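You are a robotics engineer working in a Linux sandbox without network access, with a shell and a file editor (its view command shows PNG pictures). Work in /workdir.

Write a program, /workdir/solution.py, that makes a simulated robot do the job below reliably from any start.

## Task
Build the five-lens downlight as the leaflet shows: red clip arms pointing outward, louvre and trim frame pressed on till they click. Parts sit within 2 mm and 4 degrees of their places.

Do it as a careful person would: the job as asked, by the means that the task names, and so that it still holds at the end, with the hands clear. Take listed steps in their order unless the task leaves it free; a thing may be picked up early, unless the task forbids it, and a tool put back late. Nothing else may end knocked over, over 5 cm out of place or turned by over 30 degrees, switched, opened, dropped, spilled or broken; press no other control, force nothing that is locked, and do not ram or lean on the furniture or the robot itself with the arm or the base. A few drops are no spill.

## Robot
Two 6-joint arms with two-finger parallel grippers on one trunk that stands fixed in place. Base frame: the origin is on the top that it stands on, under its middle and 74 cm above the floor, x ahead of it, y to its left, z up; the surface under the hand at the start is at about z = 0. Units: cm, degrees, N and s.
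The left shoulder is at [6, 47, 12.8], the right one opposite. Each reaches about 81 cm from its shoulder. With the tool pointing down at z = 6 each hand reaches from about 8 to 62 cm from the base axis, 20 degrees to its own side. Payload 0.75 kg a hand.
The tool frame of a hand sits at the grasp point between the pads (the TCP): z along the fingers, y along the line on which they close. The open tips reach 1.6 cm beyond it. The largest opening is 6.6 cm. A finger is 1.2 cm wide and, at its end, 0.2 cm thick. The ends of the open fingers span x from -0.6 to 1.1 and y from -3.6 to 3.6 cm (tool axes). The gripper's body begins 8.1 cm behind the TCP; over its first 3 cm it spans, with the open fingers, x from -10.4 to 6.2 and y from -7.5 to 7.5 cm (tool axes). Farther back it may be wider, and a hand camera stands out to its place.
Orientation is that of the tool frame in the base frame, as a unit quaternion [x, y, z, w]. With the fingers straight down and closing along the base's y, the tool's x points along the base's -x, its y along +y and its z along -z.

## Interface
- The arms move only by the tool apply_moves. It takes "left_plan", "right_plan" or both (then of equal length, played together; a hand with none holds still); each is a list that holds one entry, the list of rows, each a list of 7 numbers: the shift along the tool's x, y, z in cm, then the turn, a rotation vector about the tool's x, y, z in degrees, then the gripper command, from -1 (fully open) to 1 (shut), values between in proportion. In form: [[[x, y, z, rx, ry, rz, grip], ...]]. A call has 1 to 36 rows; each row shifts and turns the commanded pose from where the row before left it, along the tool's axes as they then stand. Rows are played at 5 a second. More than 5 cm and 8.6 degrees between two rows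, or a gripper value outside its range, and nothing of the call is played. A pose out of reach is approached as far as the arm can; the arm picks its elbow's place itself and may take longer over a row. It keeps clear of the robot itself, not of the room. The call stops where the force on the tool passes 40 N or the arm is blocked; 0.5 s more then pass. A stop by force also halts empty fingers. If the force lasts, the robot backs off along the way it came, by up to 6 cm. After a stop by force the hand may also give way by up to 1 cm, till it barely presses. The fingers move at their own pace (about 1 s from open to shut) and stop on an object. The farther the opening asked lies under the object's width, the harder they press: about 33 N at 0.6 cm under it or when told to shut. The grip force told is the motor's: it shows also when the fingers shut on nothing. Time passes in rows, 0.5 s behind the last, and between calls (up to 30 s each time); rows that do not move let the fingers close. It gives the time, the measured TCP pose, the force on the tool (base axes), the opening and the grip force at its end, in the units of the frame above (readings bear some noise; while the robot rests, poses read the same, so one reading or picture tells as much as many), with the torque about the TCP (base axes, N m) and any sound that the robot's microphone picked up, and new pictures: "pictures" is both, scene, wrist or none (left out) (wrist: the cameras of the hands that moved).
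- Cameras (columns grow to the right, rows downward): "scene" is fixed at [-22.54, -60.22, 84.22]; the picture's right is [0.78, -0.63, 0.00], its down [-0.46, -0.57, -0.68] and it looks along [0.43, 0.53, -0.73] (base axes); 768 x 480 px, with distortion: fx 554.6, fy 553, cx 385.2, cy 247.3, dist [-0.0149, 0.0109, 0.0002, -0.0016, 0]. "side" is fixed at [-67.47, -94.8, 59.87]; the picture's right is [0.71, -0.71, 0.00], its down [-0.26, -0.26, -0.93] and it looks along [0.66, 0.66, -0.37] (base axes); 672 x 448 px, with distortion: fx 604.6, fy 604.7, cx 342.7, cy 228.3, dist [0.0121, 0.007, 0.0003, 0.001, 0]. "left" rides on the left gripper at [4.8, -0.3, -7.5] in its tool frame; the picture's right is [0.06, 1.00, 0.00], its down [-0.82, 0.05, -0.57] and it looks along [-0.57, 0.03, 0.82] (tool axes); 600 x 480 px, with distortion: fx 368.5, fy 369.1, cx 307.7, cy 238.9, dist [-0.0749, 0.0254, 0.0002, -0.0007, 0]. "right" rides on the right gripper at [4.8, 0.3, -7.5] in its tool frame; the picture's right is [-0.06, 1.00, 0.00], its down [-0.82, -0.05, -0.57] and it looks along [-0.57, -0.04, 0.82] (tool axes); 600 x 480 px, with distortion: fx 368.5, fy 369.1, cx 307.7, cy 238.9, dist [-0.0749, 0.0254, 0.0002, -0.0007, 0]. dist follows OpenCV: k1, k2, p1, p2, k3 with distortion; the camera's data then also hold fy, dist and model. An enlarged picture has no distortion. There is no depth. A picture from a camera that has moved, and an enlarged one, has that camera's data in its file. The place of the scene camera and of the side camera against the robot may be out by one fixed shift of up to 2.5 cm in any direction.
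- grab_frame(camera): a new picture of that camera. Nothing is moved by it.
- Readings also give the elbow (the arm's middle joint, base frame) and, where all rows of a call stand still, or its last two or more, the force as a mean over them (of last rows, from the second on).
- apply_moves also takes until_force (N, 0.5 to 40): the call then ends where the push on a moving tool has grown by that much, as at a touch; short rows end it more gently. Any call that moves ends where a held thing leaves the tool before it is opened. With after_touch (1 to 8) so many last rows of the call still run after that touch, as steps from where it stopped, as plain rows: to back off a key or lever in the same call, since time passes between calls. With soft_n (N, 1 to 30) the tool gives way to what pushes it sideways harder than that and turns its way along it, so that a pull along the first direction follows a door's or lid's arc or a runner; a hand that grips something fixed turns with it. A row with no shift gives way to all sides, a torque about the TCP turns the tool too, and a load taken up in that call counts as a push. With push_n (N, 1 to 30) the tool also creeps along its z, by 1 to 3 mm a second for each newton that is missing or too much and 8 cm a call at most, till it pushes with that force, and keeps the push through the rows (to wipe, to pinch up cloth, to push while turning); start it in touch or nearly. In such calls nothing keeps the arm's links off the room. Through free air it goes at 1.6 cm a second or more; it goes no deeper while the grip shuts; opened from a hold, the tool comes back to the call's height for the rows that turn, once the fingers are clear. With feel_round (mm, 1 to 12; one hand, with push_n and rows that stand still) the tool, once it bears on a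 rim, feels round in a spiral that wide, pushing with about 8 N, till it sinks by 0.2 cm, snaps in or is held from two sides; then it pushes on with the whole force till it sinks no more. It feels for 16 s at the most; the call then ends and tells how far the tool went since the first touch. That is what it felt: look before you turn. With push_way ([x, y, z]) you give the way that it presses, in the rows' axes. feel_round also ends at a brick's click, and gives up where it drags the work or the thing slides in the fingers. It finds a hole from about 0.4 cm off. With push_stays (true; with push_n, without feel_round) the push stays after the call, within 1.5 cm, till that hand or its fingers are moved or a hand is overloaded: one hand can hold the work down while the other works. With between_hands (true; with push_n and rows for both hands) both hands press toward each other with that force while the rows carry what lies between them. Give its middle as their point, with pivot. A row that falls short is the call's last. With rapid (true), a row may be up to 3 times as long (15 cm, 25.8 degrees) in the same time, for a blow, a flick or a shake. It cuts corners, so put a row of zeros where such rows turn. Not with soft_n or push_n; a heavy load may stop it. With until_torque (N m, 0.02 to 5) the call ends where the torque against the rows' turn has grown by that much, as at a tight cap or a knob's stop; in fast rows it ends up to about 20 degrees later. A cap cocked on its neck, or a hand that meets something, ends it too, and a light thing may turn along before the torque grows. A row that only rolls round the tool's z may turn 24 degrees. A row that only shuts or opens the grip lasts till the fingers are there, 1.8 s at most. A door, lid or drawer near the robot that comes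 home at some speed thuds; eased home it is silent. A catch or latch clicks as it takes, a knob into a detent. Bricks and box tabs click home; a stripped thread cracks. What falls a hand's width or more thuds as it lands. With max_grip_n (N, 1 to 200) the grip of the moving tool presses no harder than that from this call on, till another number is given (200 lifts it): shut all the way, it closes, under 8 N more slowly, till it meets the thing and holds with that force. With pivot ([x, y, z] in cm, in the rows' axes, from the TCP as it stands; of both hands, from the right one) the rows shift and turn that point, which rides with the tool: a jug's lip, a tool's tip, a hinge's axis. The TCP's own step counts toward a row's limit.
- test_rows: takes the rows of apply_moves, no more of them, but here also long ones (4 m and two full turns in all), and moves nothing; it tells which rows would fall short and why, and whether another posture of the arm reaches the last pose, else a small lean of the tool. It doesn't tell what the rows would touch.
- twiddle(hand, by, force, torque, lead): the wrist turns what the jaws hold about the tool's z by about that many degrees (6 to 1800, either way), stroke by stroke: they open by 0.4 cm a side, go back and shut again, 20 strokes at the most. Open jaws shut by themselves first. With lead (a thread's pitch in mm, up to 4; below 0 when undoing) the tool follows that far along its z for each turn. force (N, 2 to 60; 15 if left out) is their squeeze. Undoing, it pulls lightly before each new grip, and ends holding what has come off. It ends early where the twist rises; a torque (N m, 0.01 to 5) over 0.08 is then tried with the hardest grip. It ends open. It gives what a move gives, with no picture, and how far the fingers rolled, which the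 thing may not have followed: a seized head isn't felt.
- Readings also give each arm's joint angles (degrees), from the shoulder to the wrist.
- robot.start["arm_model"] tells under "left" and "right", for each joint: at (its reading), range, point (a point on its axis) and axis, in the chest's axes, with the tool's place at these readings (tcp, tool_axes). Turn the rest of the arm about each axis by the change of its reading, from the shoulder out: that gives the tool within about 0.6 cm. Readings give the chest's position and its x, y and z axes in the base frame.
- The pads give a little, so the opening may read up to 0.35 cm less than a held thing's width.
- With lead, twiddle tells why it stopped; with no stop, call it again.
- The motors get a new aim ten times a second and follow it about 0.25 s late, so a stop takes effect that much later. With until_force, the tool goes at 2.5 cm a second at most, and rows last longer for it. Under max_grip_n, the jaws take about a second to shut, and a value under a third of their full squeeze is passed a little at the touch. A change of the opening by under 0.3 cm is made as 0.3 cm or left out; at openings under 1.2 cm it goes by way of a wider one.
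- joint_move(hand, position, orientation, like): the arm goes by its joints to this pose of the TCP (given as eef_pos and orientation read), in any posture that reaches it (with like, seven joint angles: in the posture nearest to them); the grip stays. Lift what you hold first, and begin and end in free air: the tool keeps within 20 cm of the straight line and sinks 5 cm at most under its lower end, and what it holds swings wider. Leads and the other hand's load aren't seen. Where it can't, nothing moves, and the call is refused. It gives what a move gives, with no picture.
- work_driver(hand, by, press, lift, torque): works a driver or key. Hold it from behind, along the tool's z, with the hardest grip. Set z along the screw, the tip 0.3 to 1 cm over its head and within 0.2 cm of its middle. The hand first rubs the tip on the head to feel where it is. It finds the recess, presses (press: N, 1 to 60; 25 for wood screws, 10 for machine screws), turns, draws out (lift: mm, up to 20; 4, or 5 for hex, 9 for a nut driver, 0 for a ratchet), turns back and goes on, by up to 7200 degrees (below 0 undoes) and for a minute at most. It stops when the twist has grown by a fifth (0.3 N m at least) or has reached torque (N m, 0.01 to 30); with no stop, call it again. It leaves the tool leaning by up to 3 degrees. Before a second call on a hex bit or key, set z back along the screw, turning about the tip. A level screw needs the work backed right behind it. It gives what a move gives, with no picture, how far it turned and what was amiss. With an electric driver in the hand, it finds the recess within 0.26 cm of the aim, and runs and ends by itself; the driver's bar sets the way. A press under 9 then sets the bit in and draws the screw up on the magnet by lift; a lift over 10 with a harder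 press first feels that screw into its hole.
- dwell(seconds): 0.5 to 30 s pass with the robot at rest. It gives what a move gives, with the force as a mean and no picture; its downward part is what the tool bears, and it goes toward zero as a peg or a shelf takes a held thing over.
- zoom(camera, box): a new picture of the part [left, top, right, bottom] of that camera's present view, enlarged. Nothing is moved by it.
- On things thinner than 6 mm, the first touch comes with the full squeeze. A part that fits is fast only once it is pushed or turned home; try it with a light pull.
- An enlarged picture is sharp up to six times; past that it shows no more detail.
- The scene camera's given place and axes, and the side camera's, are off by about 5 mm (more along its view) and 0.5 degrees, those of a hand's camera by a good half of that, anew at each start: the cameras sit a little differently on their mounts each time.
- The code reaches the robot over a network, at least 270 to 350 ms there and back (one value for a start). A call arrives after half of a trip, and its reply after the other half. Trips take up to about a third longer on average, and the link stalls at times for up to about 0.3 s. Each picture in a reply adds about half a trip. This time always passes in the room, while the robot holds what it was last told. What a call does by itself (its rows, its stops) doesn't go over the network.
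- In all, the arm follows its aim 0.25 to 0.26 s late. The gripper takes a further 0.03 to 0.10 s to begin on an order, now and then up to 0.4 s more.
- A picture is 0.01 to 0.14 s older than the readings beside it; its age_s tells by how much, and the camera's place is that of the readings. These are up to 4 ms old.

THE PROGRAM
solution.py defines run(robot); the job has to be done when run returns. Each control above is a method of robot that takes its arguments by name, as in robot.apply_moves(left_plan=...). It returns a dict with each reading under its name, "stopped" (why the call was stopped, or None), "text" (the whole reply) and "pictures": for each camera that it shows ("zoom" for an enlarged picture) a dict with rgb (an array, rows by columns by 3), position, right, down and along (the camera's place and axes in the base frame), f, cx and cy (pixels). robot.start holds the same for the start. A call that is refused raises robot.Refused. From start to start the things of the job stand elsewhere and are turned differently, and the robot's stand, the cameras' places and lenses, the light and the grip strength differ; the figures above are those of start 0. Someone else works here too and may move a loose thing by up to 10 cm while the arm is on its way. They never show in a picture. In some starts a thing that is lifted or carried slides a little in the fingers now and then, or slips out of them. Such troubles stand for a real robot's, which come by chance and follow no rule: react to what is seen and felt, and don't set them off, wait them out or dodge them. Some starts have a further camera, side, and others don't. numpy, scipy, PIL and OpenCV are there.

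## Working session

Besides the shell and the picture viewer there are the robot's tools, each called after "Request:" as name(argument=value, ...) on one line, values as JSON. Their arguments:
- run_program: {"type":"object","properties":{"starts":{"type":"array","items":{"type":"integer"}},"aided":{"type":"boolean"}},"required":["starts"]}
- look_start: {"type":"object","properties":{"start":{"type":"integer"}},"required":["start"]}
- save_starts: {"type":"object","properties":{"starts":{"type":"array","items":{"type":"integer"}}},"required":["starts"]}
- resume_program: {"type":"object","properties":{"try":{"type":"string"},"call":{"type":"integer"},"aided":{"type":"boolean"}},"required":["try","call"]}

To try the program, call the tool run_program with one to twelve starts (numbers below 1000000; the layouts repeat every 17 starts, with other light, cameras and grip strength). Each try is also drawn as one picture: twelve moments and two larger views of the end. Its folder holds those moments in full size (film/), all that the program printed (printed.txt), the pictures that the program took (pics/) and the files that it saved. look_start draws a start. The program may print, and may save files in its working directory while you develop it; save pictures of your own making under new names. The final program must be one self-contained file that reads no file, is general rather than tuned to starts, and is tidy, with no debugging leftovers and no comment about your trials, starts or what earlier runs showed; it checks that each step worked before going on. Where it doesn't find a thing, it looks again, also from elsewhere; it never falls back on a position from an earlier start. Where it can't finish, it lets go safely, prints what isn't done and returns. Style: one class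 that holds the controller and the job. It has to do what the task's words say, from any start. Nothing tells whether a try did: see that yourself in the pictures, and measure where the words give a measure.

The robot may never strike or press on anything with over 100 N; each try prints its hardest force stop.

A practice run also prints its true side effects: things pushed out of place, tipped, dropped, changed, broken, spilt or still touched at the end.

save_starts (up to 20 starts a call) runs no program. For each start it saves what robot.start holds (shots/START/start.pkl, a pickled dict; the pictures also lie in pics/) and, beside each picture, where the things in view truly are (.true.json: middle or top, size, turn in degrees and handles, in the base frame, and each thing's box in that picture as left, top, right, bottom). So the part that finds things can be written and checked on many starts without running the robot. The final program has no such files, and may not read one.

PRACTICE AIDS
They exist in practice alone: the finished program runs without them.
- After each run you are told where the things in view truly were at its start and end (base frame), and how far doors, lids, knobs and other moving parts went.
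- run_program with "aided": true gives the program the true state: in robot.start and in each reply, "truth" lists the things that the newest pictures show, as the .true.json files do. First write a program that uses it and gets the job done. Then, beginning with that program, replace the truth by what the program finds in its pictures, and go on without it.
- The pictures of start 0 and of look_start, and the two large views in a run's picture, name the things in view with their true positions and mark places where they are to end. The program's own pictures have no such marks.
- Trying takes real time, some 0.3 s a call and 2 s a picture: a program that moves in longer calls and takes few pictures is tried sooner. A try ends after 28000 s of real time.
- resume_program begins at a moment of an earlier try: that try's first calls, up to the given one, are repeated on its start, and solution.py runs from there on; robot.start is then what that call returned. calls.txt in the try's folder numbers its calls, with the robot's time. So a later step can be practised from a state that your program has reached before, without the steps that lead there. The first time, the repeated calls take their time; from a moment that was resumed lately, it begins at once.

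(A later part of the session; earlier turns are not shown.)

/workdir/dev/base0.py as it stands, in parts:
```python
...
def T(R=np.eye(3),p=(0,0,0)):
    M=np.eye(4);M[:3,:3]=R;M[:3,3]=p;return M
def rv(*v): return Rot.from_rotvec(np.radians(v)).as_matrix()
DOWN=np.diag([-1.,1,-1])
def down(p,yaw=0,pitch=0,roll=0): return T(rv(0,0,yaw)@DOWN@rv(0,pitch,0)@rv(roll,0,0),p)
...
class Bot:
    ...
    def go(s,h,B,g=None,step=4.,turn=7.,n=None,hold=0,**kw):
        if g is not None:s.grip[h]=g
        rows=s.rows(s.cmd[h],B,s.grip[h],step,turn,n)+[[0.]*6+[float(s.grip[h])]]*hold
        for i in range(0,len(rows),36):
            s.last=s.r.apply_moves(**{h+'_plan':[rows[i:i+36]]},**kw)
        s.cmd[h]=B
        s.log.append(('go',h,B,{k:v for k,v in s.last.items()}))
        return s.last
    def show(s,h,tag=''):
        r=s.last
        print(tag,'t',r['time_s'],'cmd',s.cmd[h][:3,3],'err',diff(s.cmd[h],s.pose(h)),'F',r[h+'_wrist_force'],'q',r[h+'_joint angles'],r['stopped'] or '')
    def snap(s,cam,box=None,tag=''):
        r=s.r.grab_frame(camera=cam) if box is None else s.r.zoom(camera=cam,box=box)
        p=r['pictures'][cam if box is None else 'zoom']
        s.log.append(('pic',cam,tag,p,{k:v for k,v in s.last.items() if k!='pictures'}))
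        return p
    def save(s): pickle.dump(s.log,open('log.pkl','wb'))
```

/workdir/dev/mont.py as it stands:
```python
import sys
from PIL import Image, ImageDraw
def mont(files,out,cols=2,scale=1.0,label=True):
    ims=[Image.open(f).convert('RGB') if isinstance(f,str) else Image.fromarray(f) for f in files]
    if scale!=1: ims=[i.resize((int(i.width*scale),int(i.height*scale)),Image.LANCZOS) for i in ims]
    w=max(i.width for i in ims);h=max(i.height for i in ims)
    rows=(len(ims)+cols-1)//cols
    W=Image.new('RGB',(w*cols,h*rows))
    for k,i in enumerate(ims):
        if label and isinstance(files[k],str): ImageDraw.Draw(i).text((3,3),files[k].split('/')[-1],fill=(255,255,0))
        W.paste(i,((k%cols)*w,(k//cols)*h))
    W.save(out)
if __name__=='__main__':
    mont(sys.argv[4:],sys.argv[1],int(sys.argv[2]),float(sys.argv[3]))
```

```bash
cd /workdir; cat $(ls -d runs/* | tail -1)/printed.txt | cut -c1-400
```

```text
zero t 1.5 cmd [36.9  36.   24.56] err [ 0.01  0.01  0.    0.11 -0.   -0.  ] F [-0.1, 0.0, -0.1] q [19.6, -5.1, 0.0, 92.6, -0.1, 93.8, 19.6] 
time_s: 1.5
left_eef_pos: [36.91, 36.01, 24.56]
left_orientation: [0.0, 1.0, 0.004, -0.01]
left_wrist_force: [-0.1, 0.0, -0.1]
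left_mean force: [0.01, 0.28, -0.11]
left_torque: [-0.04, -0.02, -0.06]
left_finger_gap: 6.61
left_grasp_force: 0.1
left_joint angles: [19.6, -5.1, 0.0, 92.6, -0.1, 93.8, 19.6]
left_elbow: [9.09, 45.9, 43.19]
right_eef_pos: [39.45, -47.04, 20.18]
right_orientation: [-0.001, 1.0, -0.003, -0.009]
right_wrist_force: [-0.1, -1.1, -0.3]
right_mean force: [0.71, -0.59, 0.36]
right_torque: [0.05, 0.02, 0.07]
right_finger_gap: 6.61
right_grasp_force: 0.0
right_joint angles: [0.1, -3.7, 0.0, 99.4, -0.3, 85.5, 0.0]
right_elbow: [10.0, -46.99, 43.11]
left joints allow a turn about the tool's z of: [190.0, -150.0]
chest position: [0.0, -0.02, 12.8]
chest axes: [[1.0, 0.0, 0.0], [0.0, 1.0, 0.0], [0.0, 0.0, 1.0]]
{'stopped': None, 'time_s': 1.5, 'left_eef_pos': [36.91, 36.01, 24.56], 'left_orientation': [0.0, 1.0, 0.004, -0.01], 'left_wrist_force': [-0.1, 0.0, -0.1], 'left_mean force': [0.01, 0.28, -0.11], 'left_torque': [-0.04, -0.02, -0.06], 'left_finger_gap': 6.61, 'left_grasp_force': 0.1, 'left_joint angles': [19.6, -5.1, 0.0, 92.6, -0.1, 93.8, 19.6], 'left_elbow': [9.09, 45.9, 43.19], 'right_eef_pos':
zero t 2.6 cmd [36.9  36.   24.56] err [ 0.01  0.01  0.    0.11 -0.   -0.  ] F [-0.1, 1.3, 0.2] q [19.6, -5.1, 0.0, 92.6, -0.1, 93.8, 19.6] 
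far t 5.8 cmd [24.  2. 12.] err [ 0.26  0.35 -0.61  1.07 -0.47  0.36] F [-4.1, 10.4, -2.5] q [68.1, 27.2, 0.0, 73.1, -0.8, 80.5, -1.5] 
time_s: 5.8
left_eef_pos: [24.26, 2.35, 11.39]
left_orientation: [0.571, 0.821, 0.01, -0.002]
left_wrist_force: [-4.1, 10.4, -2.5]
left_torque: [-0.09, 0.04, 0.08]
left_finger_gap: 6.61
left_grasp_force: 0.1
left_joint angles: [68.1, 27.2, 0.0, 73.1, -0.8, 80.5, -1.5]
left_elbow: [13.08, 29.4, 36.81]
right_eef_pos: [39.44, -47.04, 20.18]
right_orientation: [-0.001, 1.0, -0.003, -0.009]
right_wrist_force: [1.2, -0.8, 0.1]
right_torque: [0.05, 0.02, 0.09]
right_finger_gap: 6.61
right_grasp_force: 0.0
right_joint angles: [0.1, -3.7, 0.0, 99.4, -0.3, 85.5, 0.0]
right_elbow: [10.0, -46.99, 43.11]
left joints allow a turn about the tool's z of: [170.0, -170.0]
chest position: [0.0, -0.02, 12.8]
chest axes: [[1.0, 0.0, 0.0], [0.0, 1.0, 0.0], [0.0, 0.0, 1.0]]
zero t 6.8 cmd [24.  2. 12.] err [ 0.3   0.28 -0.59  1.07 -0.47  0.36] F [-4.4, 10.3, -2.3] q [68.1, 27.4, 0.0, 72.8, -0.9, 80.6, -1.5] 
zero t 7.9 cmd [24.  2. 12.] err [ 0.31  0.26 -0.58  1.07 -0.47  0.36] F [-2.7, 8.8, -2.6] q [68.1, 27.4, 0.0, 72.8, -0.9, 80.6, -1.5] 
zero t 9.0 cmd [24.  2. 12.] err [ 0.31  0.25 -0.57  1.07 -0.47  0.36] F [-3.5, 5.6, -0.6] q [68.1, 27.4, 0.0, 72.8, -0.9, 80.6, -1.5] 
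dwell t 15.0 cmd [24.  2. 12.] err [ 0.32  0.19 -0.57  1.   -0.56  0.2 ] F [-2.0, 5.0, 0.1] q [68.1, 27.5, 0.0, 72.7, -0.9, 80.6, -1.5] 
time_s: 15.0
left_eef_pos: [24.32, 2.19, 11.43]
left_orientation: [0.572, 0.82, 0.01, -0.001]
left_wrist_force: [-2.0, 5.0, 0.1]
left_mean force: [-1.93, 5.3, -0.33]
left_torque: [0.0, 0.06, 0.08]
left_finger_gap: 6.61
left_grasp_force: 0.1
left_joint angles: [68.1, 27.5, 0.0, 72.7, -0.9, 80.6, -1.5]
left_elbow: [13.11, 29.31, 36.69]
right_eef_pos: [39.44, -47.03, 20.18]
right_orientation: [-0.001, 1.0, -0.004, -0.01]
right_wrist_force: [0.3, -1.4, 0.6]
right_mean force: [0.35, -0.36, 0.24]
right_torque: [0.04, 0.0, 0.03]
right_finger_gap: 6.61
right_grasp_force: 0.1
right_joint angles: [0.2, -3.7, 0.0, 99.4, -0.4, 85.5, 0.0]
right_elbow: [10.0, -46.99, 43.11]
chest position: [0.0, -0.02, 12.8]
chest axes: [[1.0, 0.0, 0.0], [0.0, 1.0, 0.0], [0.0, 0.0, 1.0]]
ax0 +1 t 16.2 cmd [24.15  2.   12.  ] err [ 0.15  0.22 -0.55  1.14 -0.38  0.2 ] F [-3.8, 10.2, -2.2] q [68.1, 27.5, 0.0, 72.6, -0.9, 80.8, -1.6] 
ax0 +1 t 17.3 cmd [24.3  2.  12. ] err [ 0.01  0.21 -0.54  1.07 -0.47 -0.05] F [-4.4, 7.7, -0.6] q [68.1, 27.5, 0.0, 72.6, -0.9, 80.8, -1.9] 
ax0 +1 t 18.6 cmd [24.45  2.   12.  ] err [-0.07  0.27 -0.54  1.07 -0.47 -0.21] F [-4.6, 10.4, -1.7] q [68.0, 27.5, 0.0, 72.5, -0.9, 80.9, -2.1] 
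ax0 +1 t 19.6 cmd [24.6  2.  12. ] err [-0.1   0.28 -0.53  1.07 -0.47 -0.21] F [-4.7, 8.3, -2.1] q [67.9, 27.5, 0.0, 72.5, -0.9, 80.9, -2.2] 
ax0 +1 t 20.7 cmd [24.75  2.   12.  ] err [-0.1   0.26 -0.46  1.07 -0.47 -0.21] F [-6.2, 10.3, -2.1] q [67.7, 27.7, 0.0, 72.2, -0.9, 81.1, -2.4] 
ax0 +1 t 21.9 cmd [24.9  2.  12. ] err [-0.03  0.32 -0.53  1.07 -0.47 -0.21] F [-4.8, 9.7, -1.8] q [67.5, 27.8, 0.0, 72.1, -0.9, 81.1, -2.6] 
ax0 +1 t 22.9 cmd [25.05  2.   12.  ] err [-0.1   0.31 -0.46  1.07 -0.47 -0.21] F [-5.6, 10.5, -2.2] q [67.4, 27.8, 0.0, 71.9, -0.9, 81.2, -2.8] 
ax0 +1 t 24.0 cmd [25.2  2.  12. ] err [-0.13  0.28 -0.4   1.07 -0.47 -0.21] F [-4.9, 10.2, -2.2] q [67.3, 27.9, 0.0, 71.5, -0.9, 81.4, -2.9] 
ax0 -1 t 25.1 cmd [25.05  2.   12.  ] err [ 0.04  0.27 -0.36  1.07 -0.47 -0.21] F [-4.2, 10.7, -1.9] q [67.2, 28.0, 0.0, 71.4, -0.9, 81.5, -2.9] 
ax0 -1 t 26.2 cmd [24.9  2.  12. ] err [ 0.2   0.24 -0.35  1.   -0.56 -0.21] F [-0.8, 2.3, -0.5] q [67.2, 28.0, 0.0, 71.4, -0.9, 81.4, -2.9] 
ax0 -1 t 27.4 cmd [24.75  2.   12.  ] err [ 0.38  0.25 -0.34  0.94 -0.66 -0.21] F [-0.4, 2.9, 0.8] q [67.2, 28.0, 0.0, 71.4, -0.9, 81.4, -2.8] 
ax0 -1 t 28.4 cmd [24.6  2.  12. ] err [ 0.53  0.23 -0.35  0.94 -0.66 -0.05] F [2.5, -1.7, 1.6] q [67.2, 28.0, 0.0, 71.4, -0.9, 81.3, -2.8] 
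ax0 -1 t 29.5 cmd [24.45  2.   12.  ] err [ 0.53  0.18 -0.47  0.94 -0.66  0.04] F [2.6, -6.0, 2.7] q [67.4, 28.0, 0.0, 71.6, -0.9, 81.1, -2.5] 
ax0 -1 t 30.6 cmd [24.3  2.  12. ] err [ 0.56  0.14 -0.49  0.94 -0.66  0.04] F [3.5, -6.9, 1.6] q [67.6, 28.0, 0.0, 71.7, -0.9, 81.1, -2.3] 
ax0 -1 t 31.8 cmd [24.15  2.   12.  ] err [ 0.49  0.1  -0.54  0.94 -0.66  0.04] F [2.9, -5.0, 1.5] q [67.8, 28.0, 0.0, 71.8, -0.9, 81.0, -2.1] 
ax0 -1 t 32.8 cmd [24.  2. 12.] err [ 0.54  0.06 -0.54  1.   -0.56 -0.05] F [3.8, -5.6, 0.6] q [68.0, 27.9, 0.0, 71.8, -0.9, 81.0, -1.9] 
ax0 -1 t 33.9 cmd [23.85  2.   12.  ] err [ 0.47  0.08 -0.69  1.23 -0.44 -0.05] F [4.1, -8.4, 1.9] q [68.2, 27.9, 0.0, 72.1, -0.9, 80.9, -1.7] 
ax0 -1 t 35.0 cmd [23.7  2.  12. ] err [ 0.61  0.09 -0.7   1.23 -0.44 -0.05] F [4.4, -6.8, 1.3] q [68.2, 27.9, 0.0, 72.2, -0.9, 80.9, -1.7] 
ax0 -1 t 36.2 cmd [23.55  2.   12.  ] err [ 0.6   0.1  -0.84  1.32 -0.51 -0.05] F [4.2, -8.6, 1.1] q [68.3, 27.9, 0.0, 72.4, -0.9, 80.8, -1.5] 
ax0 -1 t 37.3 cmd [23.4  2.  12. ] err [ 0.56  0.14 -1.04  1.55 -0.39 -0.05] F [4.4, -9.9, 1.6] q [68.6, 27.9, 0.0, 72.9, -0.9, 80.5, -1.3] 
ax0 -1 t 38.3 cmd [23.25  2.   12.  ] err [ 0.55  0.13 -1.11  1.55 -0.39 -0.05] F [4.8, -11.6, 0.5] q [68.7, 27.9, 0.0, 73.1, -0.9, 80.4, -1.2] 
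ax0 -1 t 39.4 cmd [23.1  2.  12. ] err [ 0.55  0.11 -1.19  1.55 -0.39 -0.05] F [5.1, -10.7, 0.1] q [68.9, 27.8, 0.0, 73.3, -0.9, 80.3, -1.0] 
ax0 +1 t 40.6 cmd [23.25  2.   12.  ] err [ 0.34  0.16 -1.22  1.55 -0.39 -0.05] F [2.4, -6.8, -0.6] q [69.0, 27.8, 0.0, 73.4, -0.9, 80.3, -1.0] 
ax0 +1 t 41.7 cmd [23.4  2.  12. ] err [ 0.19  0.16 -1.21  1.55 -0.39 -0.05] F [0.8, -4.1, -0.9] q [69.0, 27.8, 0.0, 73.4, -0.9, 80.3, -1.0] 
ax0 +1 t 42.8 cmd [23.55  2.   12.  ] err [ 0.04  0.16 -1.19  1.55 -0.39 -0.12] F [-0.5, -2.1, -2.3] q [69.0, 27.7, 0.0, 73.4, -0.9, 80.3, -1.0] 
ax0 +1 t 43.9 cmd [23.7  2.  12. ] err [-0.12  0.2  -1.17  1.71 -0.36 -0.21] F [-1.8, 3.8, -3.1] q [69.0, 27.7, 0.0, 73.4, -0.9, 80.5, -1.1] 
ax0 +1 t 44.9 cmd [23.85  2.   12.  ] err [-0.19  0.2  -1.12  1.71 -0.36 -0.21] F [-2.0, 3.5, -3.5] q [68.9, 27.7, 0.0, 73.3, -0.9, 80.5, -1.3] 
ax0 +1 t 46.0 cmd [24.  2. 12.] err [-0.19  0.21 -0.98  1.71 -0.36 -0.21] F [-3.2, 6.5, -2.9] q [68.7, 27.7, 0.0, 73.0, -0.9, 80.7, -1.4] 
ax1 +1 t 47.1 cmd [24.    2.15 12.  ] err [-0.15  0.05 -0.96  1.55 -0.39 -0.21] F [2.1, -5.9, -0.4] q [68.6, 27.7, 0.0, 73.0, -0.9, 80.7, -1.5] 
ax1 +1 t 48.2 cmd [24.   2.3 12. ] err [-0.06 -0.08 -0.96  1.55 -0.39 -0.21] F [1.9, -7.8, -1.0] q [68.5, 27.7, 0.0, 73.0, -0.9, 80.6, -1.5] 
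ax1 +1 t 49.3 cmd [24.    2.45 12.  ] err [ 0.04 -0.15 -1.03  1.55 -0.39 -0.21] F [3.9, -11.6, 0.3] q [68.4, 27.7, 0.0, 73.2, -0.9, 80.5, -1.7] 
ax1 +1 t 50.4 cmd [24.   2.6 12. ] err [ 0.06 -0.12 -1.06  1.55 -0.39 -0.21] F [2.4, -12.0, 1.5] q [68.3, 27.4, 0.0, 73.7, -0.9, 80.3, -1.8] 
ax1 +1 t 51.5 cmd [24.    2.75 12.  ] err [ 0.01 -0.08 -1.07  1.55 -0.39 -0.21] F [3.9, -12.6, 0.3] q [68.3, 27.0, 0.0, 74.4, -0.9, 80.0, -1.8] 
ax1 +1 t 52.6 cmd [24.   2.9 12. ] err [-0.06 -0.12 -1.04  1.55 -0.39 -0.21] F [3.5, -10.8, 0.5] q [68.3, 26.8, 0.0, 74.7, -0.9, 79.9, -1.8] 
ax1 +1 t 53.8 cmd [24.    3.05 12.  ] err [ 0.07 -0.13 -1.04  1.55 -0.39 -0.21] F [4.2, -12.0, 0.0] q [68.1, 26.6, 0.0, 75.0, -0.9, 79.8, -1.9] 
ax1 +1 t 54.9 cmd [24.   3.2 12. ] err [ 0.01 -0.08 -1.06  1.55 -0.39 -0.21] F [3.2, -11.8, 0.3] q [68.1, 26.2, 0.0, 75.8, -0.9, 79.5, -2.0] 
ax1 -1 t 56.0 cmd [24.    3.05 12.  ] err [ 0.01  0.09 -1.05  1.62 -0.29 -0.12] F [2.4, -6.5, -1.4] q [68.1, 26.1, 0.0, 75.8, -0.9, 79.5, -2.0] 
ax1 -1 t 57.1 cmd [24.   2.9 12. ] err [ 0.01  0.26 -1.03  1.71 -0.36 -0.12] F [-2.1, 3.8, -2.0] q [68.1, 26.1, 0.0, 75.8, -0.9, 79.6, -2.0] 
ax1 -1 t 58.2 cmd [24.    2.75 12.  ] err [ 0.05  0.32 -0.8   1.55 -0.39 -0.05] F [-2.4, 7.0, -3.4] q [68.1, 26.1, 0.0, 75.4, -0.9, 79.8, -2.0] 
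ax1 -1 t 59.3 cmd [24.   2.6 12. ] err [ 0.07  0.44 -0.75  1.39 -0.41 -0.05] F [-3.3, 6.9, -2.5] q [68.0, 26.1, 0.0, 75.2, -0.9, 79.9, -2.0] 
ax1 -1 t 60.5 cmd [24.    2.45 12.  ] err [ 0.16  0.37 -0.48  1.1  -0.63 -0.05] F [-3.4, 9.9, -2.6] q [68.0, 26.2, 0.0, 74.6, -0.9, 80.1, -2.0] 
ax1 -1 t 61.6 cmd [24.   2.3 12. ] err [ 0.23  0.38 -0.44  1.1  -0.63 -0.05] F [-3.7, 10.9, -1.6] q [68.0, 26.5, 0.0, 74.0, -0.9, 80.3, -2.0] 
ax1 -1 t 62.7 cmd [24.    2.15 12.  ] err [ 0.24  0.43 -0.44  1.1  -0.63 -0.05] F [-4.3, 10.8, -1.8] q [68.1, 26.6, 0.0, 73.8, -0.9, 80.4, -2.0] 
ax1 -1 t 63.8 cmd [24.  2. 12.] err [ 0.27  0.47 -0.37  1.1  -0.63 -0.05] F [-3.9, 10.7, -3.0] q [68.1, 26.9, 0.0, 73.2, -0.9, 80.7, -1.9] 
ax1 -1 t 65.0 cmd [24.    1.85 12.  ] err [ 0.36  0.45 -0.43  1.16 -0.54 -0.05] F [-4.5, 10.9, -2.0] q [68.1, 27.4, 0.0, 72.5, -0.9, 81.0, -1.9] 
ax1 -1 t 66.0 cmd [24.   1.7 12. ] err [ 0.38  0.46 -0.47  1.16 -0.54 -0.05] F [-3.9, 10.5, -1.6] q [68.1, 27.6, 0.0, 72.2, -0.9, 81.0, -1.9] 
ax1 -1 t 67.1 cmd [24.    1.55 12.  ] err [ 0.27  0.46 -0.5   1.16 -0.54  0.04] F [-3.9, 10.5, -2.9] q [68.3, 27.9, 0.0, 71.8, -0.9, 81.2, -1.6] 
ax1 -1 t 68.2 cmd [24.   1.4 12. ] err [ 0.31  0.49 -0.43  1.16 -0.54  0.04] F [-3.6, 11.1, -2.8] q [68.3, 28.1, 0.0, 71.3, -0.9, 81.4, -1.6] 
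ax1 -1 t 69.3 cmd [24.    1.25 12.  ] err [ 0.42  0.38 -0.41  1.1  -0.63  0.04] F [-3.4, 11.8, -3.4] q [68.3, 28.7, 0.0, 70.3, -0.9, 81.8, -1.6] 
ax1 -1 t 70.3 cmd [24.   1.1 12. ] err [ 0.41  0.43 -0.41  1.1  -0.63  0.04] F [-4.1, 11.2, -2.1] q [68.3, 28.9, 0.0, 70.1, -0.9, 81.9, -1.5] 
ax1 +1 t 71.4 cmd [24.    1.25 12.  ] err [ 0.39  0.19 -0.42  1.   -0.56 -0.05] F [-0.1, -0.2, 0.5] q [68.4, 28.9, 0.0, 70.0, -0.9, 81.8, -1.5] 
ax1 +1 t 72.5 cmd [24.   1.4 12. ] err [ 0.4   0.09 -0.52  1.   -0.56 -0.05] F [3.4, -6.7, 2.0] q [68.4, 28.9, 0.0, 70.2, -0.9, 81.6, -1.5] 
ax1 +1 t 73.7 cmd [24.    1.55 12.  ] err [ 0.32  0.06 -0.8   1.23 -0.44 -0.05] F [3.6, -8.5, 2.1] q [68.4, 28.9, 0.0, 70.8, -0.9, 81.4, -1.5] 
ax1 +1 t 74.8 cmd [24.   1.7 12. ] err [ 0.28 -0.   -0.94  1.32 -0.51 -0.05] F [4.2, -9.3, 2.2] q [68.4, 28.9, 0.0, 71.0, -0.9, 81.2, -1.5] 
ax1 +1 t 75.8 cmd [24.    1.85 12.  ] err [ 0.2   0.03 -1.14  1.61 -0.29 -0.05] F [4.2, -11.4, 0.1] q [68.4, 28.7, 0.0, 71.7, -0.9, 81.0, -1.5] 
ax1 +1 t 76.9 cmd [24.  2. 12.] err [ 0.15  0.   -1.18  1.61 -0.29 -0.05] F [5.3, -12.1, 0.8] q [68.4, 28.5, 0.0, 72.2, -0.9, 80.8, -1.5] 
ax2 +1 t 78.1 cmd [24.    2.   12.15] err [ 0.13  0.05 -1.32  1.71 -0.36 -0.05] F [3.2, -8.9, -1.2] q [68.4, 28.4, 0.0, 72.2, -0.9, 80.9, -1.5] 
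ax2 +1 t 79.1 cmd [24.   2.  12.3] err [ 0.13  0.16 -1.4   1.93 -0.23 -0.05] F [3.4, -8.1, -2.7] q [68.4, 28.3, 0.0, 72.3, -1.0, 81.1, -1.5] 
ax2 +1 t 80.2 cmd [24.    2.   12.45] err [ 0.07  0.27 -1.45  2.16 -0.11 -0.05] F [0.3, -2.0, -2.4] q [68.4, 28.2, 0.0, 72.2, -1.0, 81.5, -1.5] 
ax2 +1 t 81.4 cmd [24.   2.  12.6] err [ 0.1   0.21 -1.33  2.09 -0.21 -0.05] F [-0.6, 1.8, -3.1] q [68.4, 28.2, 0.0, 71.7, -1.0, 82.0, -1.5] 
ax2 +1 t 82.5 cmd [24.    2.   12.75] err [ 0.11  0.19 -1.33  2.09 -0.21 -0.05] F [-0.1, 2.5, -3.0] q [68.4, 28.2, 0.0, 71.5, -1.0, 82.2, -1.5] 
ax2 +1 t 83.6 cmd [24.   2.  12.9] err [ 0.11  0.18 -1.45  2.09 -0.21 -0.05] F [-0.5, 0.5, -3.2] q [68.4, 28.2, 0.0, 71.5, -1.0, 82.2, -1.5] 
ax2 +1 t 84.8 cmd [24.    2.   13.05] err [ 0.08  0.23 -1.55  2.25 -0.18 -0.05] F [1.2, -1.4, -3.9] q [68.4, 28.2, 0.0, 71.4, -1.0, 82.5, -1.5] 
ax2 +1 t 85.8 cmd [24.   2.  13.2] err [ 0.05  0.29 -1.65  2.32 -0.08 -0.05] F [-0.1, 0.1, -4.5] q [68.4, 28.1, 0.0, 71.3, -1.0, 82.8, -1.5] 
ax2 -1 t 87.1 cmd [24.    2.   13.05] err [ 0.11  0.25 -1.37  2.25 -0.18 -0.05] F [-0.3, 1.6, -3.6] q [68.4, 28.1, 0.0, 71.1, -1.0, 82.8, -1.5] 
ax2 -1 t 88.1 cmd [24.   2.  12.9] err [ 0.12  0.15 -1.19  1.93 -0.23 -0.05] F [1.4, -2.9, -1.7] q [68.4, 28.1, 0.0, 71.1, -1.0, 82.7, -1.5] 
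ax2 -1 t 89.2 cmd [24.    2.   12.75] err [ 0.15  0.08 -1.02  1.77 -0.26 -0.05] F [0.6, -2.8, -1.1] q [68.4, 28.1, 0.0, 71.1, -1.0, 82.4, -1.5] 
ax2 -1 t 90.3 cmd [24.   2.  12.6] err [ 0.18  0.01 -0.86  1.55 -0.39 -0.05] F [1.3, -4.1, -0.1] q [68.4, 28.1, 0.0, 71.1, -1.0, 82.1, -1.5] 
ax2 -1 t 91.4 cmd [24.    2.   12.45] err [ 0.2  -0.04 -0.76  1.32 -0.51 -0.05] F [4.2, -9.4, 0.8] q [68.4, 28.0, 0.0, 71.2, -1.0, 81.9, -1.5] 
ax2 -1 t 92.5 cmd [24.   2.  12.3] err [ 0.18  0.02 -0.88  1.32 -0.51 -0.05] F [3.7, -8.5, 1.6] q [68.4, 28.0, 0.0, 71.8, -1.0, 81.3, -1.5] 
ax2 -1 t 93.6 cmd [24.    2.   12.15] err [ 0.2  -0.01 -0.76  1.23 -0.44 -0.05] F [3.6, -8.2, 0.8] q [68.4, 28.0, 0.0, 71.9, -1.0, 81.1, -1.5] 
ax2 -1 t 94.7 cmd [24.  2. 12.] err [ 0.19  0.04 -0.79  1.23 -0.44 -0.05] F [3.0, -7.2, 1.5] q [68.4, 28.0, 0.0, 72.2, -1.0, 80.8, -1.6] 
ax2 -1 t 95.9 cmd [24.    2.   11.85] err [ 0.21 -0.01 -0.68  1.1  -0.63 -0.05] F [2.5, -6.9, 2.1] q [68.4, 28.0, 0.0, 72.3, -1.0, 80.6, -1.6] 
ax2 -1 t 97.0 cmd [24.   2.  11.7] err [ 0.17  0.03 -0.62  1.16 -0.54 -0.05] F [1.8, -7.0, 1.7] q [68.4, 28.0, 0.0, 72.5, -1.0, 80.5, -1.6] 
ax2 -1 t 98.1 cmd [24.    2.   11.55] err [ 0.22  0.02 -0.55  1.1  -0.63 -0.05] F [2.4, -6.7, 2.1] q [68.4, 28.0, 0.0, 72.7, -1.0, 80.1, -1.6] 
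ax2 -1 t 99.3 cmd [24.   2.  11.4] err [ 0.18  0.08 -0.59  1.16 -0.54 -0.05] F [3.1, -7.8, 1.7] q [68.3, 27.9, 0.0, 73.1, -1.0, 79.9, -1.6] 
ax2 -1 t 100.4 cmd [24.    2.   11.25] err [ 0.19  0.04 -0.45  1.   -0.56 -0.05] F [2.4, -5.4, 1.4] q [68.3, 27.9, 0.0, 73.1, -1.0, 79.7, -1.6] 
ax2 -1 t 101.5 cmd [24.   2.  11.1] err [ 0.23 -0.06 -0.32  0.62 -0.71 -0.05] F [2.1, -4.0, 2.3] q [68.3, 27.9, 0.0, 73.2, -1.0, 79.3, -1.6] 
ax2 +1 t 102.6 cmd [24.    2.   11.25] err [ 0.2   0.05 -0.49  1.   -0.56 -0.05] F [0.3, 0.8, 0.6] q [68.3, 27.9, 0.0, 73.2, -1.0, 79.6, -1.6] 
ax2 +1 t 103.7 cmd [24.   2.  11.4] err [ 0.18  0.09 -0.64  1.   -0.56 -0.05] F [0.5, -0.3, -1.4] q [68.3, 27.9, 0.0, 73.2, -1.0, 79.7, -1.6] 
ax2 +1 t 104.8 cmd [24.    2.   11.55] err [ 0.13  0.18 -0.8   1.48 -0.48 -0.05] F [-2.3, 6.3, -2.5] q [68.3, 27.9, 0.0, 73.2, -1.0, 80.1, -1.6] 
ax2 +1 t 105.9 cmd [24.   2.  11.7] err [ 0.12  0.25 -0.91  1.64 -0.45 -0.05] F [-2.4, 4.6, -2.9] q [68.3, 27.9, 0.0, 73.1, -1.0, 80.3, -1.6] 
ax2 +1 t 107.0 cmd [24.    2.   11.85] err [ 0.12  0.26 -0.93  1.71 -0.36 -0.05] F [-2.4, 4.8, -2.5] q [68.3, 27.9, 0.0, 72.9, -1.0, 80.7, -1.6] 
ax2 +1 t 108.1 cmd [24.  2. 12.] err [ 0.11  0.28 -1.04  1.77 -0.26 -0.05] F [-1.7, 5.8, -2.4] q [68.3, 27.9, 0.0, 72.8, -1.0, 80.8, -1.6] 
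yaw +1 t 109.3 cmd [24.  2. 12.] err [ 0.15  0.27 -1.02  1.8  -0.41 -0.14] F [-0.1, 2.0, -1.4] q [68.3, 27.9, 0.0, 72.8, -1.0, 80.8, -1.2] 
yaw +1 t 110.5 cmd [24.  2. 12.] err [ 0.18  0.24 -1.    1.65 -0.44 -0.38] F [0.2, -0.7, -1.8] q [68.3, 27.9, 0.0, 72.7, -1.1, 80.8, -0.9] 
yaw +1 t 111.5 cmd [24.  2. 12.] err [ 0.14  0.34 -0.93  1.97 -0.37 -0.15] F [-2.2, 6.5, -2.6] q [68.3, 27.9, 0.0, 72.6, -1.1, 81.1, -0.1] 
yaw +1 t 112.6 cmd [24.  2. 12.] err [ 0.15  0.31 -0.88  1.9  -0.46 -0.4 ] F [-2.1, 6.4, -2.4] q [68.3, 27.9, 0.0, 72.6, -1.1, 81.2, 0.0] 
yaw +1 t 113.7 cmd [24.  2. 12.] err [ 0.18  0.08 -0.89  1.24 -0.41 -0.48] F [2.0, -2.9, -0.4] q [68.3, 27.9, 0.0, 72.5, -1.0, 80.6, 0.5] 
yaw +1 t 114.7 cmd [24.  2. 12.] err [ 0.14  0.19 -0.86  1.59 -0.5  -0.16] F [-1.9, 2.5, -0.7] q [68.3, 27.9, 0.0, 72.5, -0.9, 81.0, 1.2] 
yaw +1 t 115.8 cmd [24.  2. 12.] err [ 0.12  0.22 -0.84  1.66 -0.4  -0.66] F [-1.8, 4.9, -2.6] q [68.3, 27.9, 0.0, 72.5, -0.9, 81.1, 1.3] 
yaw +1 t 117.0 cmd [24.  2. 12.] err [ 0.11  0.28 -0.82  1.88 -0.26 -0.49] F [-3.0, 5.9, -3.4] q [68.3, 27.9, 0.0, 72.4, -1.0, 81.3, 2.0] 
yaw -1 t 118.0 cmd [24.  2. 12.] err [ 0.17  0.17 -0.78  1.59 -0.5   0.01] F [1.7, -2.7, 0.0] q [68.3, 27.9, 0.0, 72.4, -1.0, 81.1, 2.0] 
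yaw -1 t 119.3 cmd [24.  2. 12.] err [ 0.16  0.2  -0.77  1.75 -0.47  0.26] F [-0.7, 2.5, -2.7] q [68.3, 27.9, 0.0, 72.4, -1.0, 81.2, 1.7] 
yaw -1 t 120.3 cmd [24.  2. 12.] err [ 0.17  0.19 -0.75  1.75 -0.48  0.5 ] F [-0.2, 0.1, -1.1] q [68.3, 27.9, 0.0, 72.4, -1.0, 81.2, 1.4] 
yaw -1 t 121.4 cmd [24.  2. 12.] err [ 0.17  0.19 -0.74  1.65 -0.42  0.02] F [-0.9, 0.6, -1.2] q [68.3, 27.9, 0.0, 72.4, -1.0, 81.2, 0.5] 
yaw -1 t 122.6 cmd [24.  2. 12.] err [ 0.18  0.17 -0.73  1.65 -0.43  0.1 ] F [-1.2, 0.8, -1.0] q [68.3, 27.9, 0.0, 72.3, -1.0, 81.2, 0.1] 
yaw -1 t 123.7 cmd [24.  2. 12.] err [ 0.2   0.13 -0.73  1.49 -0.47  0.19] F [1.8, -3.8, 0.6] q [68.3, 27.9, 0.0, 72.3, -1.0, 81.0, -0.3] 
yaw -1 t 124.8 cmd [24.  2. 12.] err [ 0.2   0.13 -0.73  1.49 -0.47  0.12] F [0.9, -2.2, -0.9] q [68.3, 27.9, 0.0, 72.3, -1.0, 81.0, -1.0] 
yaw -1 t 125.9 cmd [24.  2. 12.] err [ 0.22  0.17 -0.73  1.48 -0.48  0.2 ] F [-0.3, 1.2, -1.0] q [68.3, 27.9, 0.0, 72.3, -1.0, 81.0, -1.4] 
yaw -1 t 126.9 cmd [24.  2. 12.] err [ 0.23  0.15 -0.73  1.32 -0.51  0.45] F [2.1, -7.2, 0.3] q [68.3, 27.8, 0.0, 72.3, -1.0, 80.9, -1.7] 
yaw -1 t 128.0 cmd [24.  2. 12.] err [ 0.23  0.09 -0.73  1.25 -0.61  0.38] F [2.5, -6.0, 0.2] q [68.3, 27.8, 0.0, 72.4, -1.0, 80.8, -2.2] 
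yaw -1 t 129.1 cmd [24.  2. 12.] err [ 0.24  0.06 -0.73  1.18 -0.71  0.4 ] F [2.2, -7.4, 0.7] q [68.3, 27.8, 0.0, 72.4, -1.0, 80.7, -2.7] 
yaw -1 t 130.1 cmd [24.  2. 12.] err [ 0.14  0.08 -0.74  1.29 -0.37  0.23] F [1.9, -6.3, 1.1] q [68.3, 27.8, 0.0, 72.4, -0.8, 80.9, -3.4] 
yaw -1 t 131.2 cmd [24.  2. 12.] err [ 0.19  0.2  -0.72  1.54 -0.42  0.48] F [-1.6, 2.4, -1.2] q [68.3, 27.8, 0.0, 72.4, -1.0, 81.1, -3.6] 
yaw -1 t 132.2 cmd [24.  2. 12.] err [ 0.18  0.19 -0.71  1.47 -0.52  0.41] F [-0.3, 0.6, -0.4] q [68.3, 27.8, 0.0, 72.4, -1.0, 81.1, -4.2] 
yaw +1 t 133.3 cmd [24.  2. 12.] err [ 0.18  0.19 -0.7   1.54 -0.42 -0.25] F [-0.6, 0.8, -0.8] q [68.3, 27.8, 0.0, 72.4, -1.0, 81.1, -4.4] 
yaw +1 t 134.3 cmd [24.  2. 12.] err [ 0.19  0.17 -0.69  1.38 -0.44 -0.5 ] F [0.5, -0.3, 0.0] q [68.3, 27.8, 0.0, 72.4, -1.0, 81.0, -4.1] 
yaw +1 t 135.4 cmd [24.  2. 12.] err [ 0.19  0.17 -0.68  1.38 -0.43 -0.27] F [-0.6, 2.2, -1.6] q [68.3, 27.8, 0.0, 72.4, -1.0, 81.0, -3.3] 
yaw +1 t 136.5 cmd [24.  2. 12.] err [ 0.2   0.15 -0.67  1.32 -0.52 -0.52] F [0.3, -0.9, 0.0] q [68.3, 27.8, 0.0, 72.4, -1.0, 81.0, -3.1] 
yaw +1 t 137.7 cmd [24.  2. 12.] err [ 0.21  0.1  -0.69  1.23 -0.45 -0.38] F [0.6, -2.8, 1.8] q [68.3, 27.8, 0.0, 72.4, -0.9, 80.9, -2.5] 
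yaw +1 t 138.7 cmd [24.  2. 12.] err [ 0.21  0.11 -0.69  1.32 -0.51 -0.05] F [2.3, -4.0, -0.1] q [68.3, 27.8, 0.0, 72.4, -0.9, 80.9, -1.7] 
{'stopped': None, 'text': 'left hand would fall short: row 2 (row 2: the arm is stretched; short by 19.7 cm and 0.0 degrees; no clear posture reaches the last pose from here)', 'left hand would fall short': 'row 2 (row 2: the arm is stretched; short by 19.7 cm and 0.0 degrees; no clear posture reaches the last pose from here)', 'pictures': {}}
```

```bash
cd /workdir; cat >> dev/base0.py <<'E'
def project(p,X):
    X=np.atleast_2d(X)-p['position']
    c=X@np.array([p['right'],p['down'],p['along']]).T
    return c[:,:2]/c[:,2:]*p['f']+[p['cx'],p['cy']]
def viewpose(tgt,az,zen,dist):
    # camera looks along azimuth az, zen degrees off the vertical
    R=rv(0,0,az)@DOWN@rv(0,-(zen-34.8),0)
    d=R@np.array([-0.57,0,0.82])
    return T(R,np.array(tgt)-d*dist-R@np.array([4.8,0,-7.5]))
E
cat dev/base0.py > solution.py; cat >> solution.py <<'E'
def run(robot):
    b=Bot(robot)
    def views(h,name,tgt,lst,zb=None):
        for az,zen,dist in lst:
            P=viewpose(tgt,az,zen,dist)
            U=b.cmd[h].copy();U[2,3]=max(U[2,3],10);b.go(h,U)
            U=P.copy();U[2,3]=max(U[2,3],10);b.go(h,U)
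            b.go(h,P,hold=2);b.show(h,name)
            p=b.snap(h,tag=name)
            if zb: 
                u,v=project(p,tgt)[0]
                b.snap(h,[int(u-zb*1.25),int(v-zb),int(u+zb*1.25),int(v+zb)],tag=name)
    L='left';R='right'
    views(L,'clip',[31.1,44.5,1],[(49,20,17),(-41,55,20),(-100,40,18)],55)
    views(L,'lens',[33.3,24.7,1],[(-40,10,16),(-40,62,22)],45)
    views(L,'board',[21.5,24.2,1.7],[(-90,15,22),(-60,45,22),(-20,50,26)],130)
    views(L,'body',[19.3,-1.9,2],[(-86,10,25),(-50,40,25),(0,25,23)],130)
    b.go(L,down([30,35,20],-20))
    views(R,'body',[19.3,-1.9,2],[(94,50,25),(130,30,25)],130)
    views(R,'louvre',[9.2,-9.7,2],[(88,10,24),(60,40,24),(0,25,22)],130)
    views(R,'trim',[25.9,-16,1],[(102,10,24),(60,40,24),(50,65,26)],130)
    views(R,'carrier',[-2.5,-23.9,1],[(62,10,22),(120,30,22),(152,25,22)],130)
    b.save()
E
```

```text
(no output)
```

Request:
run_program(starts=[0])

```text
start 0: the program crashed; ended at 58 s after 45 calls; force stops 0; side effects: none; picture: runs/004_start0/film.png
truly, at the start (base frame, cm): narrow downlight body middle [19.3, -1.9, 1.4], turned -176.0 degrees; wide led board middle [21.5, 24.2, 1.7], turned -90.0 degrees; lens carrier middle [-2.5, -23.9, 0.7], turned 152.0 degrees; cone lens middle [33.3, 24.7, 0.8], turned -153.0 degrees; cone lens middle [7.9, 21.8, 0.8], turned -21.0 degrees; cone lens middle [14.9, 16.2, 1.4], turned 179.0 degrees; cone lens middle [9.2, 16.6, 0.8], turned -97.0 degrees; cone lens middle [35.4, -5.0, 0.8], turned -3.0 degrees; spring clip middle [31.1, 44.5, 0.3], turned 49.0 degrees; spring clip middle [30.6, 14.2, 1.1], turned 173.0 degrees; glare louvre middle [9.2, -9.7, 1.3], turned -2.0 degrees; trim frame middle [25.9, -16.0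, 0.6], turned -78.0 degrees; kitting board middle [21.5, 24.2, 1.0], turned -90.0 degrees; leaflet middle [51.2, -1.3, 13.3], turned -92.0 degrees
truly, at the end (base frame, cm): narrow downlight body middle [19.3, -1.9, 1.4], turned -176.0 degrees; wide led board middle [21.5, 24.2, 1.7], turned -90.0 degrees; lens carrier middle [-2.5, -23.9, 0.7], turned 152.0 degrees; cone lens middle [33.3, 24.7, 0.8], turned -153.0 degrees; cone lens middle [7.9, 21.8, 0.8], turned -21.0 degrees; cone lens middle [14.9, 16.2, 1.4], turned 179.0 degrees; cone lens middle [9.2, 16.6, 0.8], turned -97.0 degrees; cone lens middle [35.4, -5.0, 0.8], turned -3.0 degrees; spring clip middle [31.1, 44.5, 0.3], turned 49.0 degrees; spring clip middle [30.6, 14.2, 1.1], turned 173.0 degrees; glare louvre middle [9.2, -9.7, 1.3], turned -2.0 degrees; trim frame middle [25.9, -16.0, 0.6], turned -78.0 degrees; kitting board middle [21.5, 24.2, 1.0], turned -90.0 degrees; leaflet middle [51.2, -1.3, 13.3], turned -92.0 degrees
clip t 5.5 cmd [29.08 42.17  8.48] err [ 0.19 -0.06  0.35  0.07 -0.64 -0.15] F [0.7, -0.7, 3.3] q [2.3, -10.2, 0.0, 130.7, 12.3, 68.7, 45.6] 
clip t 13.1 cmd [24.11 50.58  7.07] err [ 0.14 -0.16  0.43 -0.21 -0.78 -0.16] F [1.6, -0.9, 3.5] q [-32.1, -31.8, 0.0, 152.4, 24.4, 55.2, -86.6] 
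clip t 19.7 cmd [32.16 50.5   7.74] err [ 0.21  0.11  0.3  -0.24 -0.74  0.37] F [2.3, 1.5, 3.3] q [-11.6, -8.9, 0.0, 129.8, 5.9, 60.4, -114.3] 
lens t 26.3 cmd [32.1  25.71  7.91] err [ 0.51  0.03  0.51  0.04 -0.73 -0.06] F [1.4, -1.3, 3.0] q [39.1, 18.4, 0.0, 96.7, -0.8, 89.2, -0.7] 
lens t 32.8 cmd [24.34 32.22  6.84] err [ 1.6  -1.14  0.54  6.08  6.75  0.16] F [0.3, -1.9, 3.8] q [38.5, -22.1, 0.0, 145.4, 0.2, 38.6, -1.5] 
board t 39.5 cmd [21.5  27.91 14.24] err [ 2.21 -1.42 -0.08  6.57  7.28  0.78] F [-3.4, 5.7, -1.3] q [55.6, 2.9, 0.0, 107.6, -8.7, 95.4, -33.8] 
board t 45.8 cmd [16.76 32.41 10.7 ] err [ 2.29 -1.79  0.81  9.51  8.42 -2.56] F [-1.0, 1.6, -4.2] q [49.4, -22.3, 0.0, 134.6, 2.3, 70.6, -13.8] 
board t 50.7 cmd [ 9.01 28.75 12.41] err [ 10.13   1.9   -0.91   9.22  15.74 -34.26] F [0.9, -1.7, -0.5] q [49.4, -22.2, 0.0, 134.5, 2.0, 70.5, -5.6] 
body t 57.1 cmd [19.08  1.22 17.76] err [ -4.14  10.16  -6.09  -0.79   8.28 -12.23] F [-2.1, 9.0, -1.8] q [76.7, 21.4, 0.0, 85.6, -1.5, 98.0, -23.2] 
Traceback (most recent call last):
  File "solution.py", line 69, in run
    views(L,'body',[19.3,-1.9,2],[(-86,10,25),(-50,40,25),(0,25,23)],130)
    ~~~~~^^^^^^^^^^^^^^^^^^^^^^^^^^^^^^^^^^^^^^^^^^^^^^^^^^^^^^^^^^^^^^^^
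  File "solution.py", line 64, in views
    b.snap(h,[int(u-zb*1.25),int(v-zb),int(u+zb*1.25),int(v+zb)],tag=name)
    ~~~~~~^^^^^^^^^^^^^^^^^^^^^^^^^^^^^^^^^^^^^^^^^^^^^^^^^^^^^^^^^^^^^^^^
  File "solution.py", line 39, in snap
    r=s.r.grab_frame(camera=cam) if box is None else s.r.zoom(camera=cam,box=box)
                                                     ~~~~~~~~^^^^^^^^^^^^^^^^^^^^
Refused: 561 is not a number from 0 to 480
```

```bash
cd /workdir; R=$(ls -d runs/* | tail -1); ls $R/pics | grep png | tr '\n' ' '; python3 dev/mont.py v/a.png 4 0.66 $(ls $R/pics/*zoom.png | head -12);  python3 dev/mont.py v/b.png 4 0.66 $(ls $R/pics/*zoom.png | tail -n +13)
```

```text
000_left.png 000_right.png 000_scene.png 000_side.png 005_left.png 006_zoom.png 011_left.png 012_zoom.png 017_left.png 018_zoom.png 023_left.png 024_zoom.png 029_left.png 030_zoom.png 035_left.png 036_zoom.png 041_left.png 042_zoom.png 047_left.png 048_zoom.png 053_left.png Traceback (most recent call last):
  File "/workdir/dev/mont.py", line 14, in <module>
    mont(sys.argv[4:],sys.argv[1],int(sys.argv[2]),float(sys.argv[3]))
    ~~~~^^^^^^^^^^^^^^^^^^^^^^^^^^^^^^^^^^^^^^^^^^^^^^^^^^^^^^^^^^^^^^
  File "/workdir/dev/mont.py", line 6, in mont
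    w=max(i.width for i in ims);h=max(i.height for i in ims)
ValueError: max() iterable argument is empty
```

```bash
cd /workdir; cat >> dev/base0.py <<'E'
KNOWN=('time_s','left_','right_','chest','left joints','right joints')
def extra(r): return ' | '.join(l for l in r['text'].split('\n') if not l.startswith(KNOWN))
def jm(b,h,P):
    b.last=b.r.joint_move(hand=h,position=[float(x) for x in P[:3,3]],orientation=[float(x) for x in Rot.from_matrix(P[:3,:3]).as_quat()]);b.cmd[h]=P
E
cat dev/base0.py > solution.py; cat >> solution.py <<'E'
def run(robot):
    b=Bot(robot)
    def views(h,name,tgt,lst,zb=None):
        for az,zen,dist in lst:
            P=viewpose(tgt,az,zen,dist)
            U=b.cmd[h].copy();U[2,3]=max(U[2,3],12);b.go(h,U)
            U=P.copy();U[2,3]=max(U[2,3],12)
            try: jm(b,h,U)
            except robot.Refused as e: print('refused',e);continue
            print('   ',extra(b.last))
            b.go(h,P,hold=2);b.show(h,name);print('   ',extra(b.last))
            p=b.snap(h,tag=name)
            if zb: 
                u,v=np.clip(project(p,tgt)[0],[zb*1.25,zb],[600-zb*1.25,480-zb])
                b.snap(h,[int(u-zb*1.25),int(v-zb),int(u+zb*1.25),int(v+zb)],tag=name)
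    L='left';R='right'
    try:
        views(L,'lens',[33.3,24.7,1],[(-40,62,22)],45)
        views(L,'board',[21.5,24.2,1.7],[(-90,15,22),(-60,35,22),(-20,25,24)],130)
        views(L,'body',[19.3,-1.9,2],[(-86,10,25),(-50,40,25),(0,25,23)],130)
        jm(b,L,down([30,35,20],-20))
        views(R,'body',[19.3,-1.9,2],[(94,50,25),(130,30,25)],130)
        views(R,'louvre',[9.2,-9.7,2],[(88,10,24),(60,40,24),(0,25,22)],130)
        views(R,'trim',[25.9,-16,1],[(102,10,24),(60,40,24),(50,65,26)],130)
        views(R,'carrier',[-2.5,-23.9,1],[(62,10,22),(120,30,22),(152,25,22)],130)
    finally: b.save()
E
R=$(ls -d runs/* | tail -1); python3 dev/mont.py v/a.png 3 0.85 $R/pics/0{05_left,06_zoom,12_zoom,18_zoom,24_zoom,30_zoom}.png
```

```text
(no output)
```

Request:
run_program(starts=[0])

```text
start 0: the program ran to its end; ended at 66 s after 64 calls; force stops 0; side effects: none; picture: runs/005_start0/film.png
truly, at the start (base frame, cm): narrow downlight body middle [19.3, -1.9, 1.4], turned -176.0 degrees; wide led board middle [21.5, 24.2, 1.7], turned -90.0 degrees; lens carrier middle [-2.5, -23.9, 0.7], turned 152.0 degrees; cone lens middle [33.3, 24.7, 0.8], turned -153.0 degrees; cone lens middle [7.9, 21.8, 0.8], turned -21.0 degrees; cone lens middle [14.9, 16.2, 1.4], turned 179.0 degrees; cone lens middle [9.2, 16.6, 0.8], turned -97.0 degrees; cone lens middle [35.4, -5.0, 0.8], turned -3.0 degrees; spring clip middle [31.1, 44.5, 0.3], turned 49.0 degrees; spring clip middle [30.6, 14.2, 1.1], turned 173.0 degrees; glare louvre middle [9.2, -9.7, 1.3], turned -2.0 degrees; trim frame middle [25.9, -16.0, 0.6], turned -78.0 degrees; kitting board middle [21.5, 24.2, 1.0], turned -90.0 degrees; leaflet middle [51.2, -1.3, 13.3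], turned -92.0 degrees
truly, at the end (base frame, cm): narrow downlight body middle [19.3, -1.9, 1.4], turned -176.0 degrees; wide led board middle [21.5, 24.2, 1.7], turned -90.0 degrees; lens carrier middle [-2.5, -23.9, 0.7], turned 152.0 degrees; cone lens middle [33.3, 24.7, 0.8], turned -153.0 degrees; cone lens middle [7.9, 21.8, 0.8], turned -21.0 degrees; cone lens middle [14.9, 16.2, 1.4], turned 179.0 degrees; cone lens middle [9.2, 16.6, 0.8], turned -97.0 degrees; cone lens middle [35.4, -5.0, 0.8], turned -3.0 degrees; spring clip middle [31.1, 44.5, 0.3], turned 49.0 degrees; spring clip middle [30.6, 14.2, 1.1], turned 173.0 degrees; glare louvre middle [9.2, -9.7, 1.3], turned -2.0 degrees; trim frame middle [25.9, -16.0, 0.6], turned -78.0 degrees; kitting board middle [21.5, 24.2, 1.0], turned -90.0 degrees; leaflet middle [51.2, -1.3, 13.3], turned -92.0 degrees
 the arm was blocked (upper arm on something outside); the commanded pose is now the measured one
board t 16.3 cmd [17.61 30.93 12.21] err [ 0.71 -0.37 -0.1   6.03  1.74 -6.13] F [-1.3, 2.6, -4.6] q [55.4, -21.5, 0.0, 132.9, -2.4, 74.3, -10.0] 
    hardest press of base, trunk or arm so far: 64 N | stops so far: 2
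    the left upper arm leant on something, up to 5 N | hardest press of base, trunk or arm so far: 64 N | stops so far: 2
board t 21.9 cmd [15.23 26.48 15.21] err [-0.12  0.47 -0.53  1.15  0.48 -0.08] F [-1.2, 3.3, -1.3] q [60.0, -18.2, 0.0, 125.4, 6.2, 81.6, 38.6] 
    hardest press of base, trunk or arm so far: 64 N | stops so far: 2
refused it found no way there; nothing moved
refused it found no way there; nothing moved
refused it found no way there; nothing moved
    hardest press of base, trunk or arm so far: 64 N | stops so far: 2
body t 33.9 cmd [ 20.17 -14.4   12.07] err [-0.02 -0.13 -0.76 -1.24  0.58 -0.07] F [2.5, 6.2, 1.0] q [62.0, -3.6, 0.0, 118.1, 9.8, 54.3, -36.9] 
    hardest press of base, trunk or arm so far: 64 N | stops so far: 2
    hardest press of base, trunk or arm so far: 64 N | stops so far: 2
body t 39.4 cmd [24.65 -8.28 15.75] err [ 0.07 -0.43 -0.81 -1.06  0.47 -0.66] F [-3.6, -8.4, -2.7] q [65.9, 16.4, 0.0, 83.3, -4.3, 83.7, -62.9] 
    hardest press of base, trunk or arm so far: 64 N | stops so far: 2
refused it found no way there; nothing moved
refused it found no way there; nothing moved
refused it found no way there; nothing moved
    hardest press of base, trunk or arm so far: 64 N | stops so far: 2
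trim t 49.0 cmd [ 26.51 -18.89  15.78] err [-0.13  0.21 -0.98 -0.88  0.93  0.59] F [4.4, 8.1, -0.1] q [62.8, 12.7, 0.0, 92.6, -15.2, 95.3, -38.6] 
    hardest press of base, trunk or arm so far: 64 N | stops so far: 2
    hardest press of base, trunk or arm so far: 64 N | stops so far: 2
trim t 54.6 cmd [ 20.93 -24.61  12.33] err [-0.12 -0.07 -0.44 -1.06  0.47  0.82] F [3.4, 5.3, -0.2] q [56.3, -15.6, 0.0, 128.1, 0.2, 63.5, -4.6] 
    hardest press of base, trunk or arm so far: 64 N | stops so far: 2
    hardest press of base, trunk or arm so far: 64 N | stops so far: 2
trim t 60.3 cmd [ 15.86 -27.96   7.9 ] err [ 0.12 -0.03 -0.06 -0.55  0.19 -0.27] F [2.7, -0.3, 3.7] q [72.9, -38.7, 0.0, 158.1, -20.3, 34.7, 37.2] 
    hardest press of base, trunk or arm so far: 64 N | stops so far: 2
refused it found no way there; nothing moved
refused it found no way there; nothing moved
refused it found no way there; nothing moved
```

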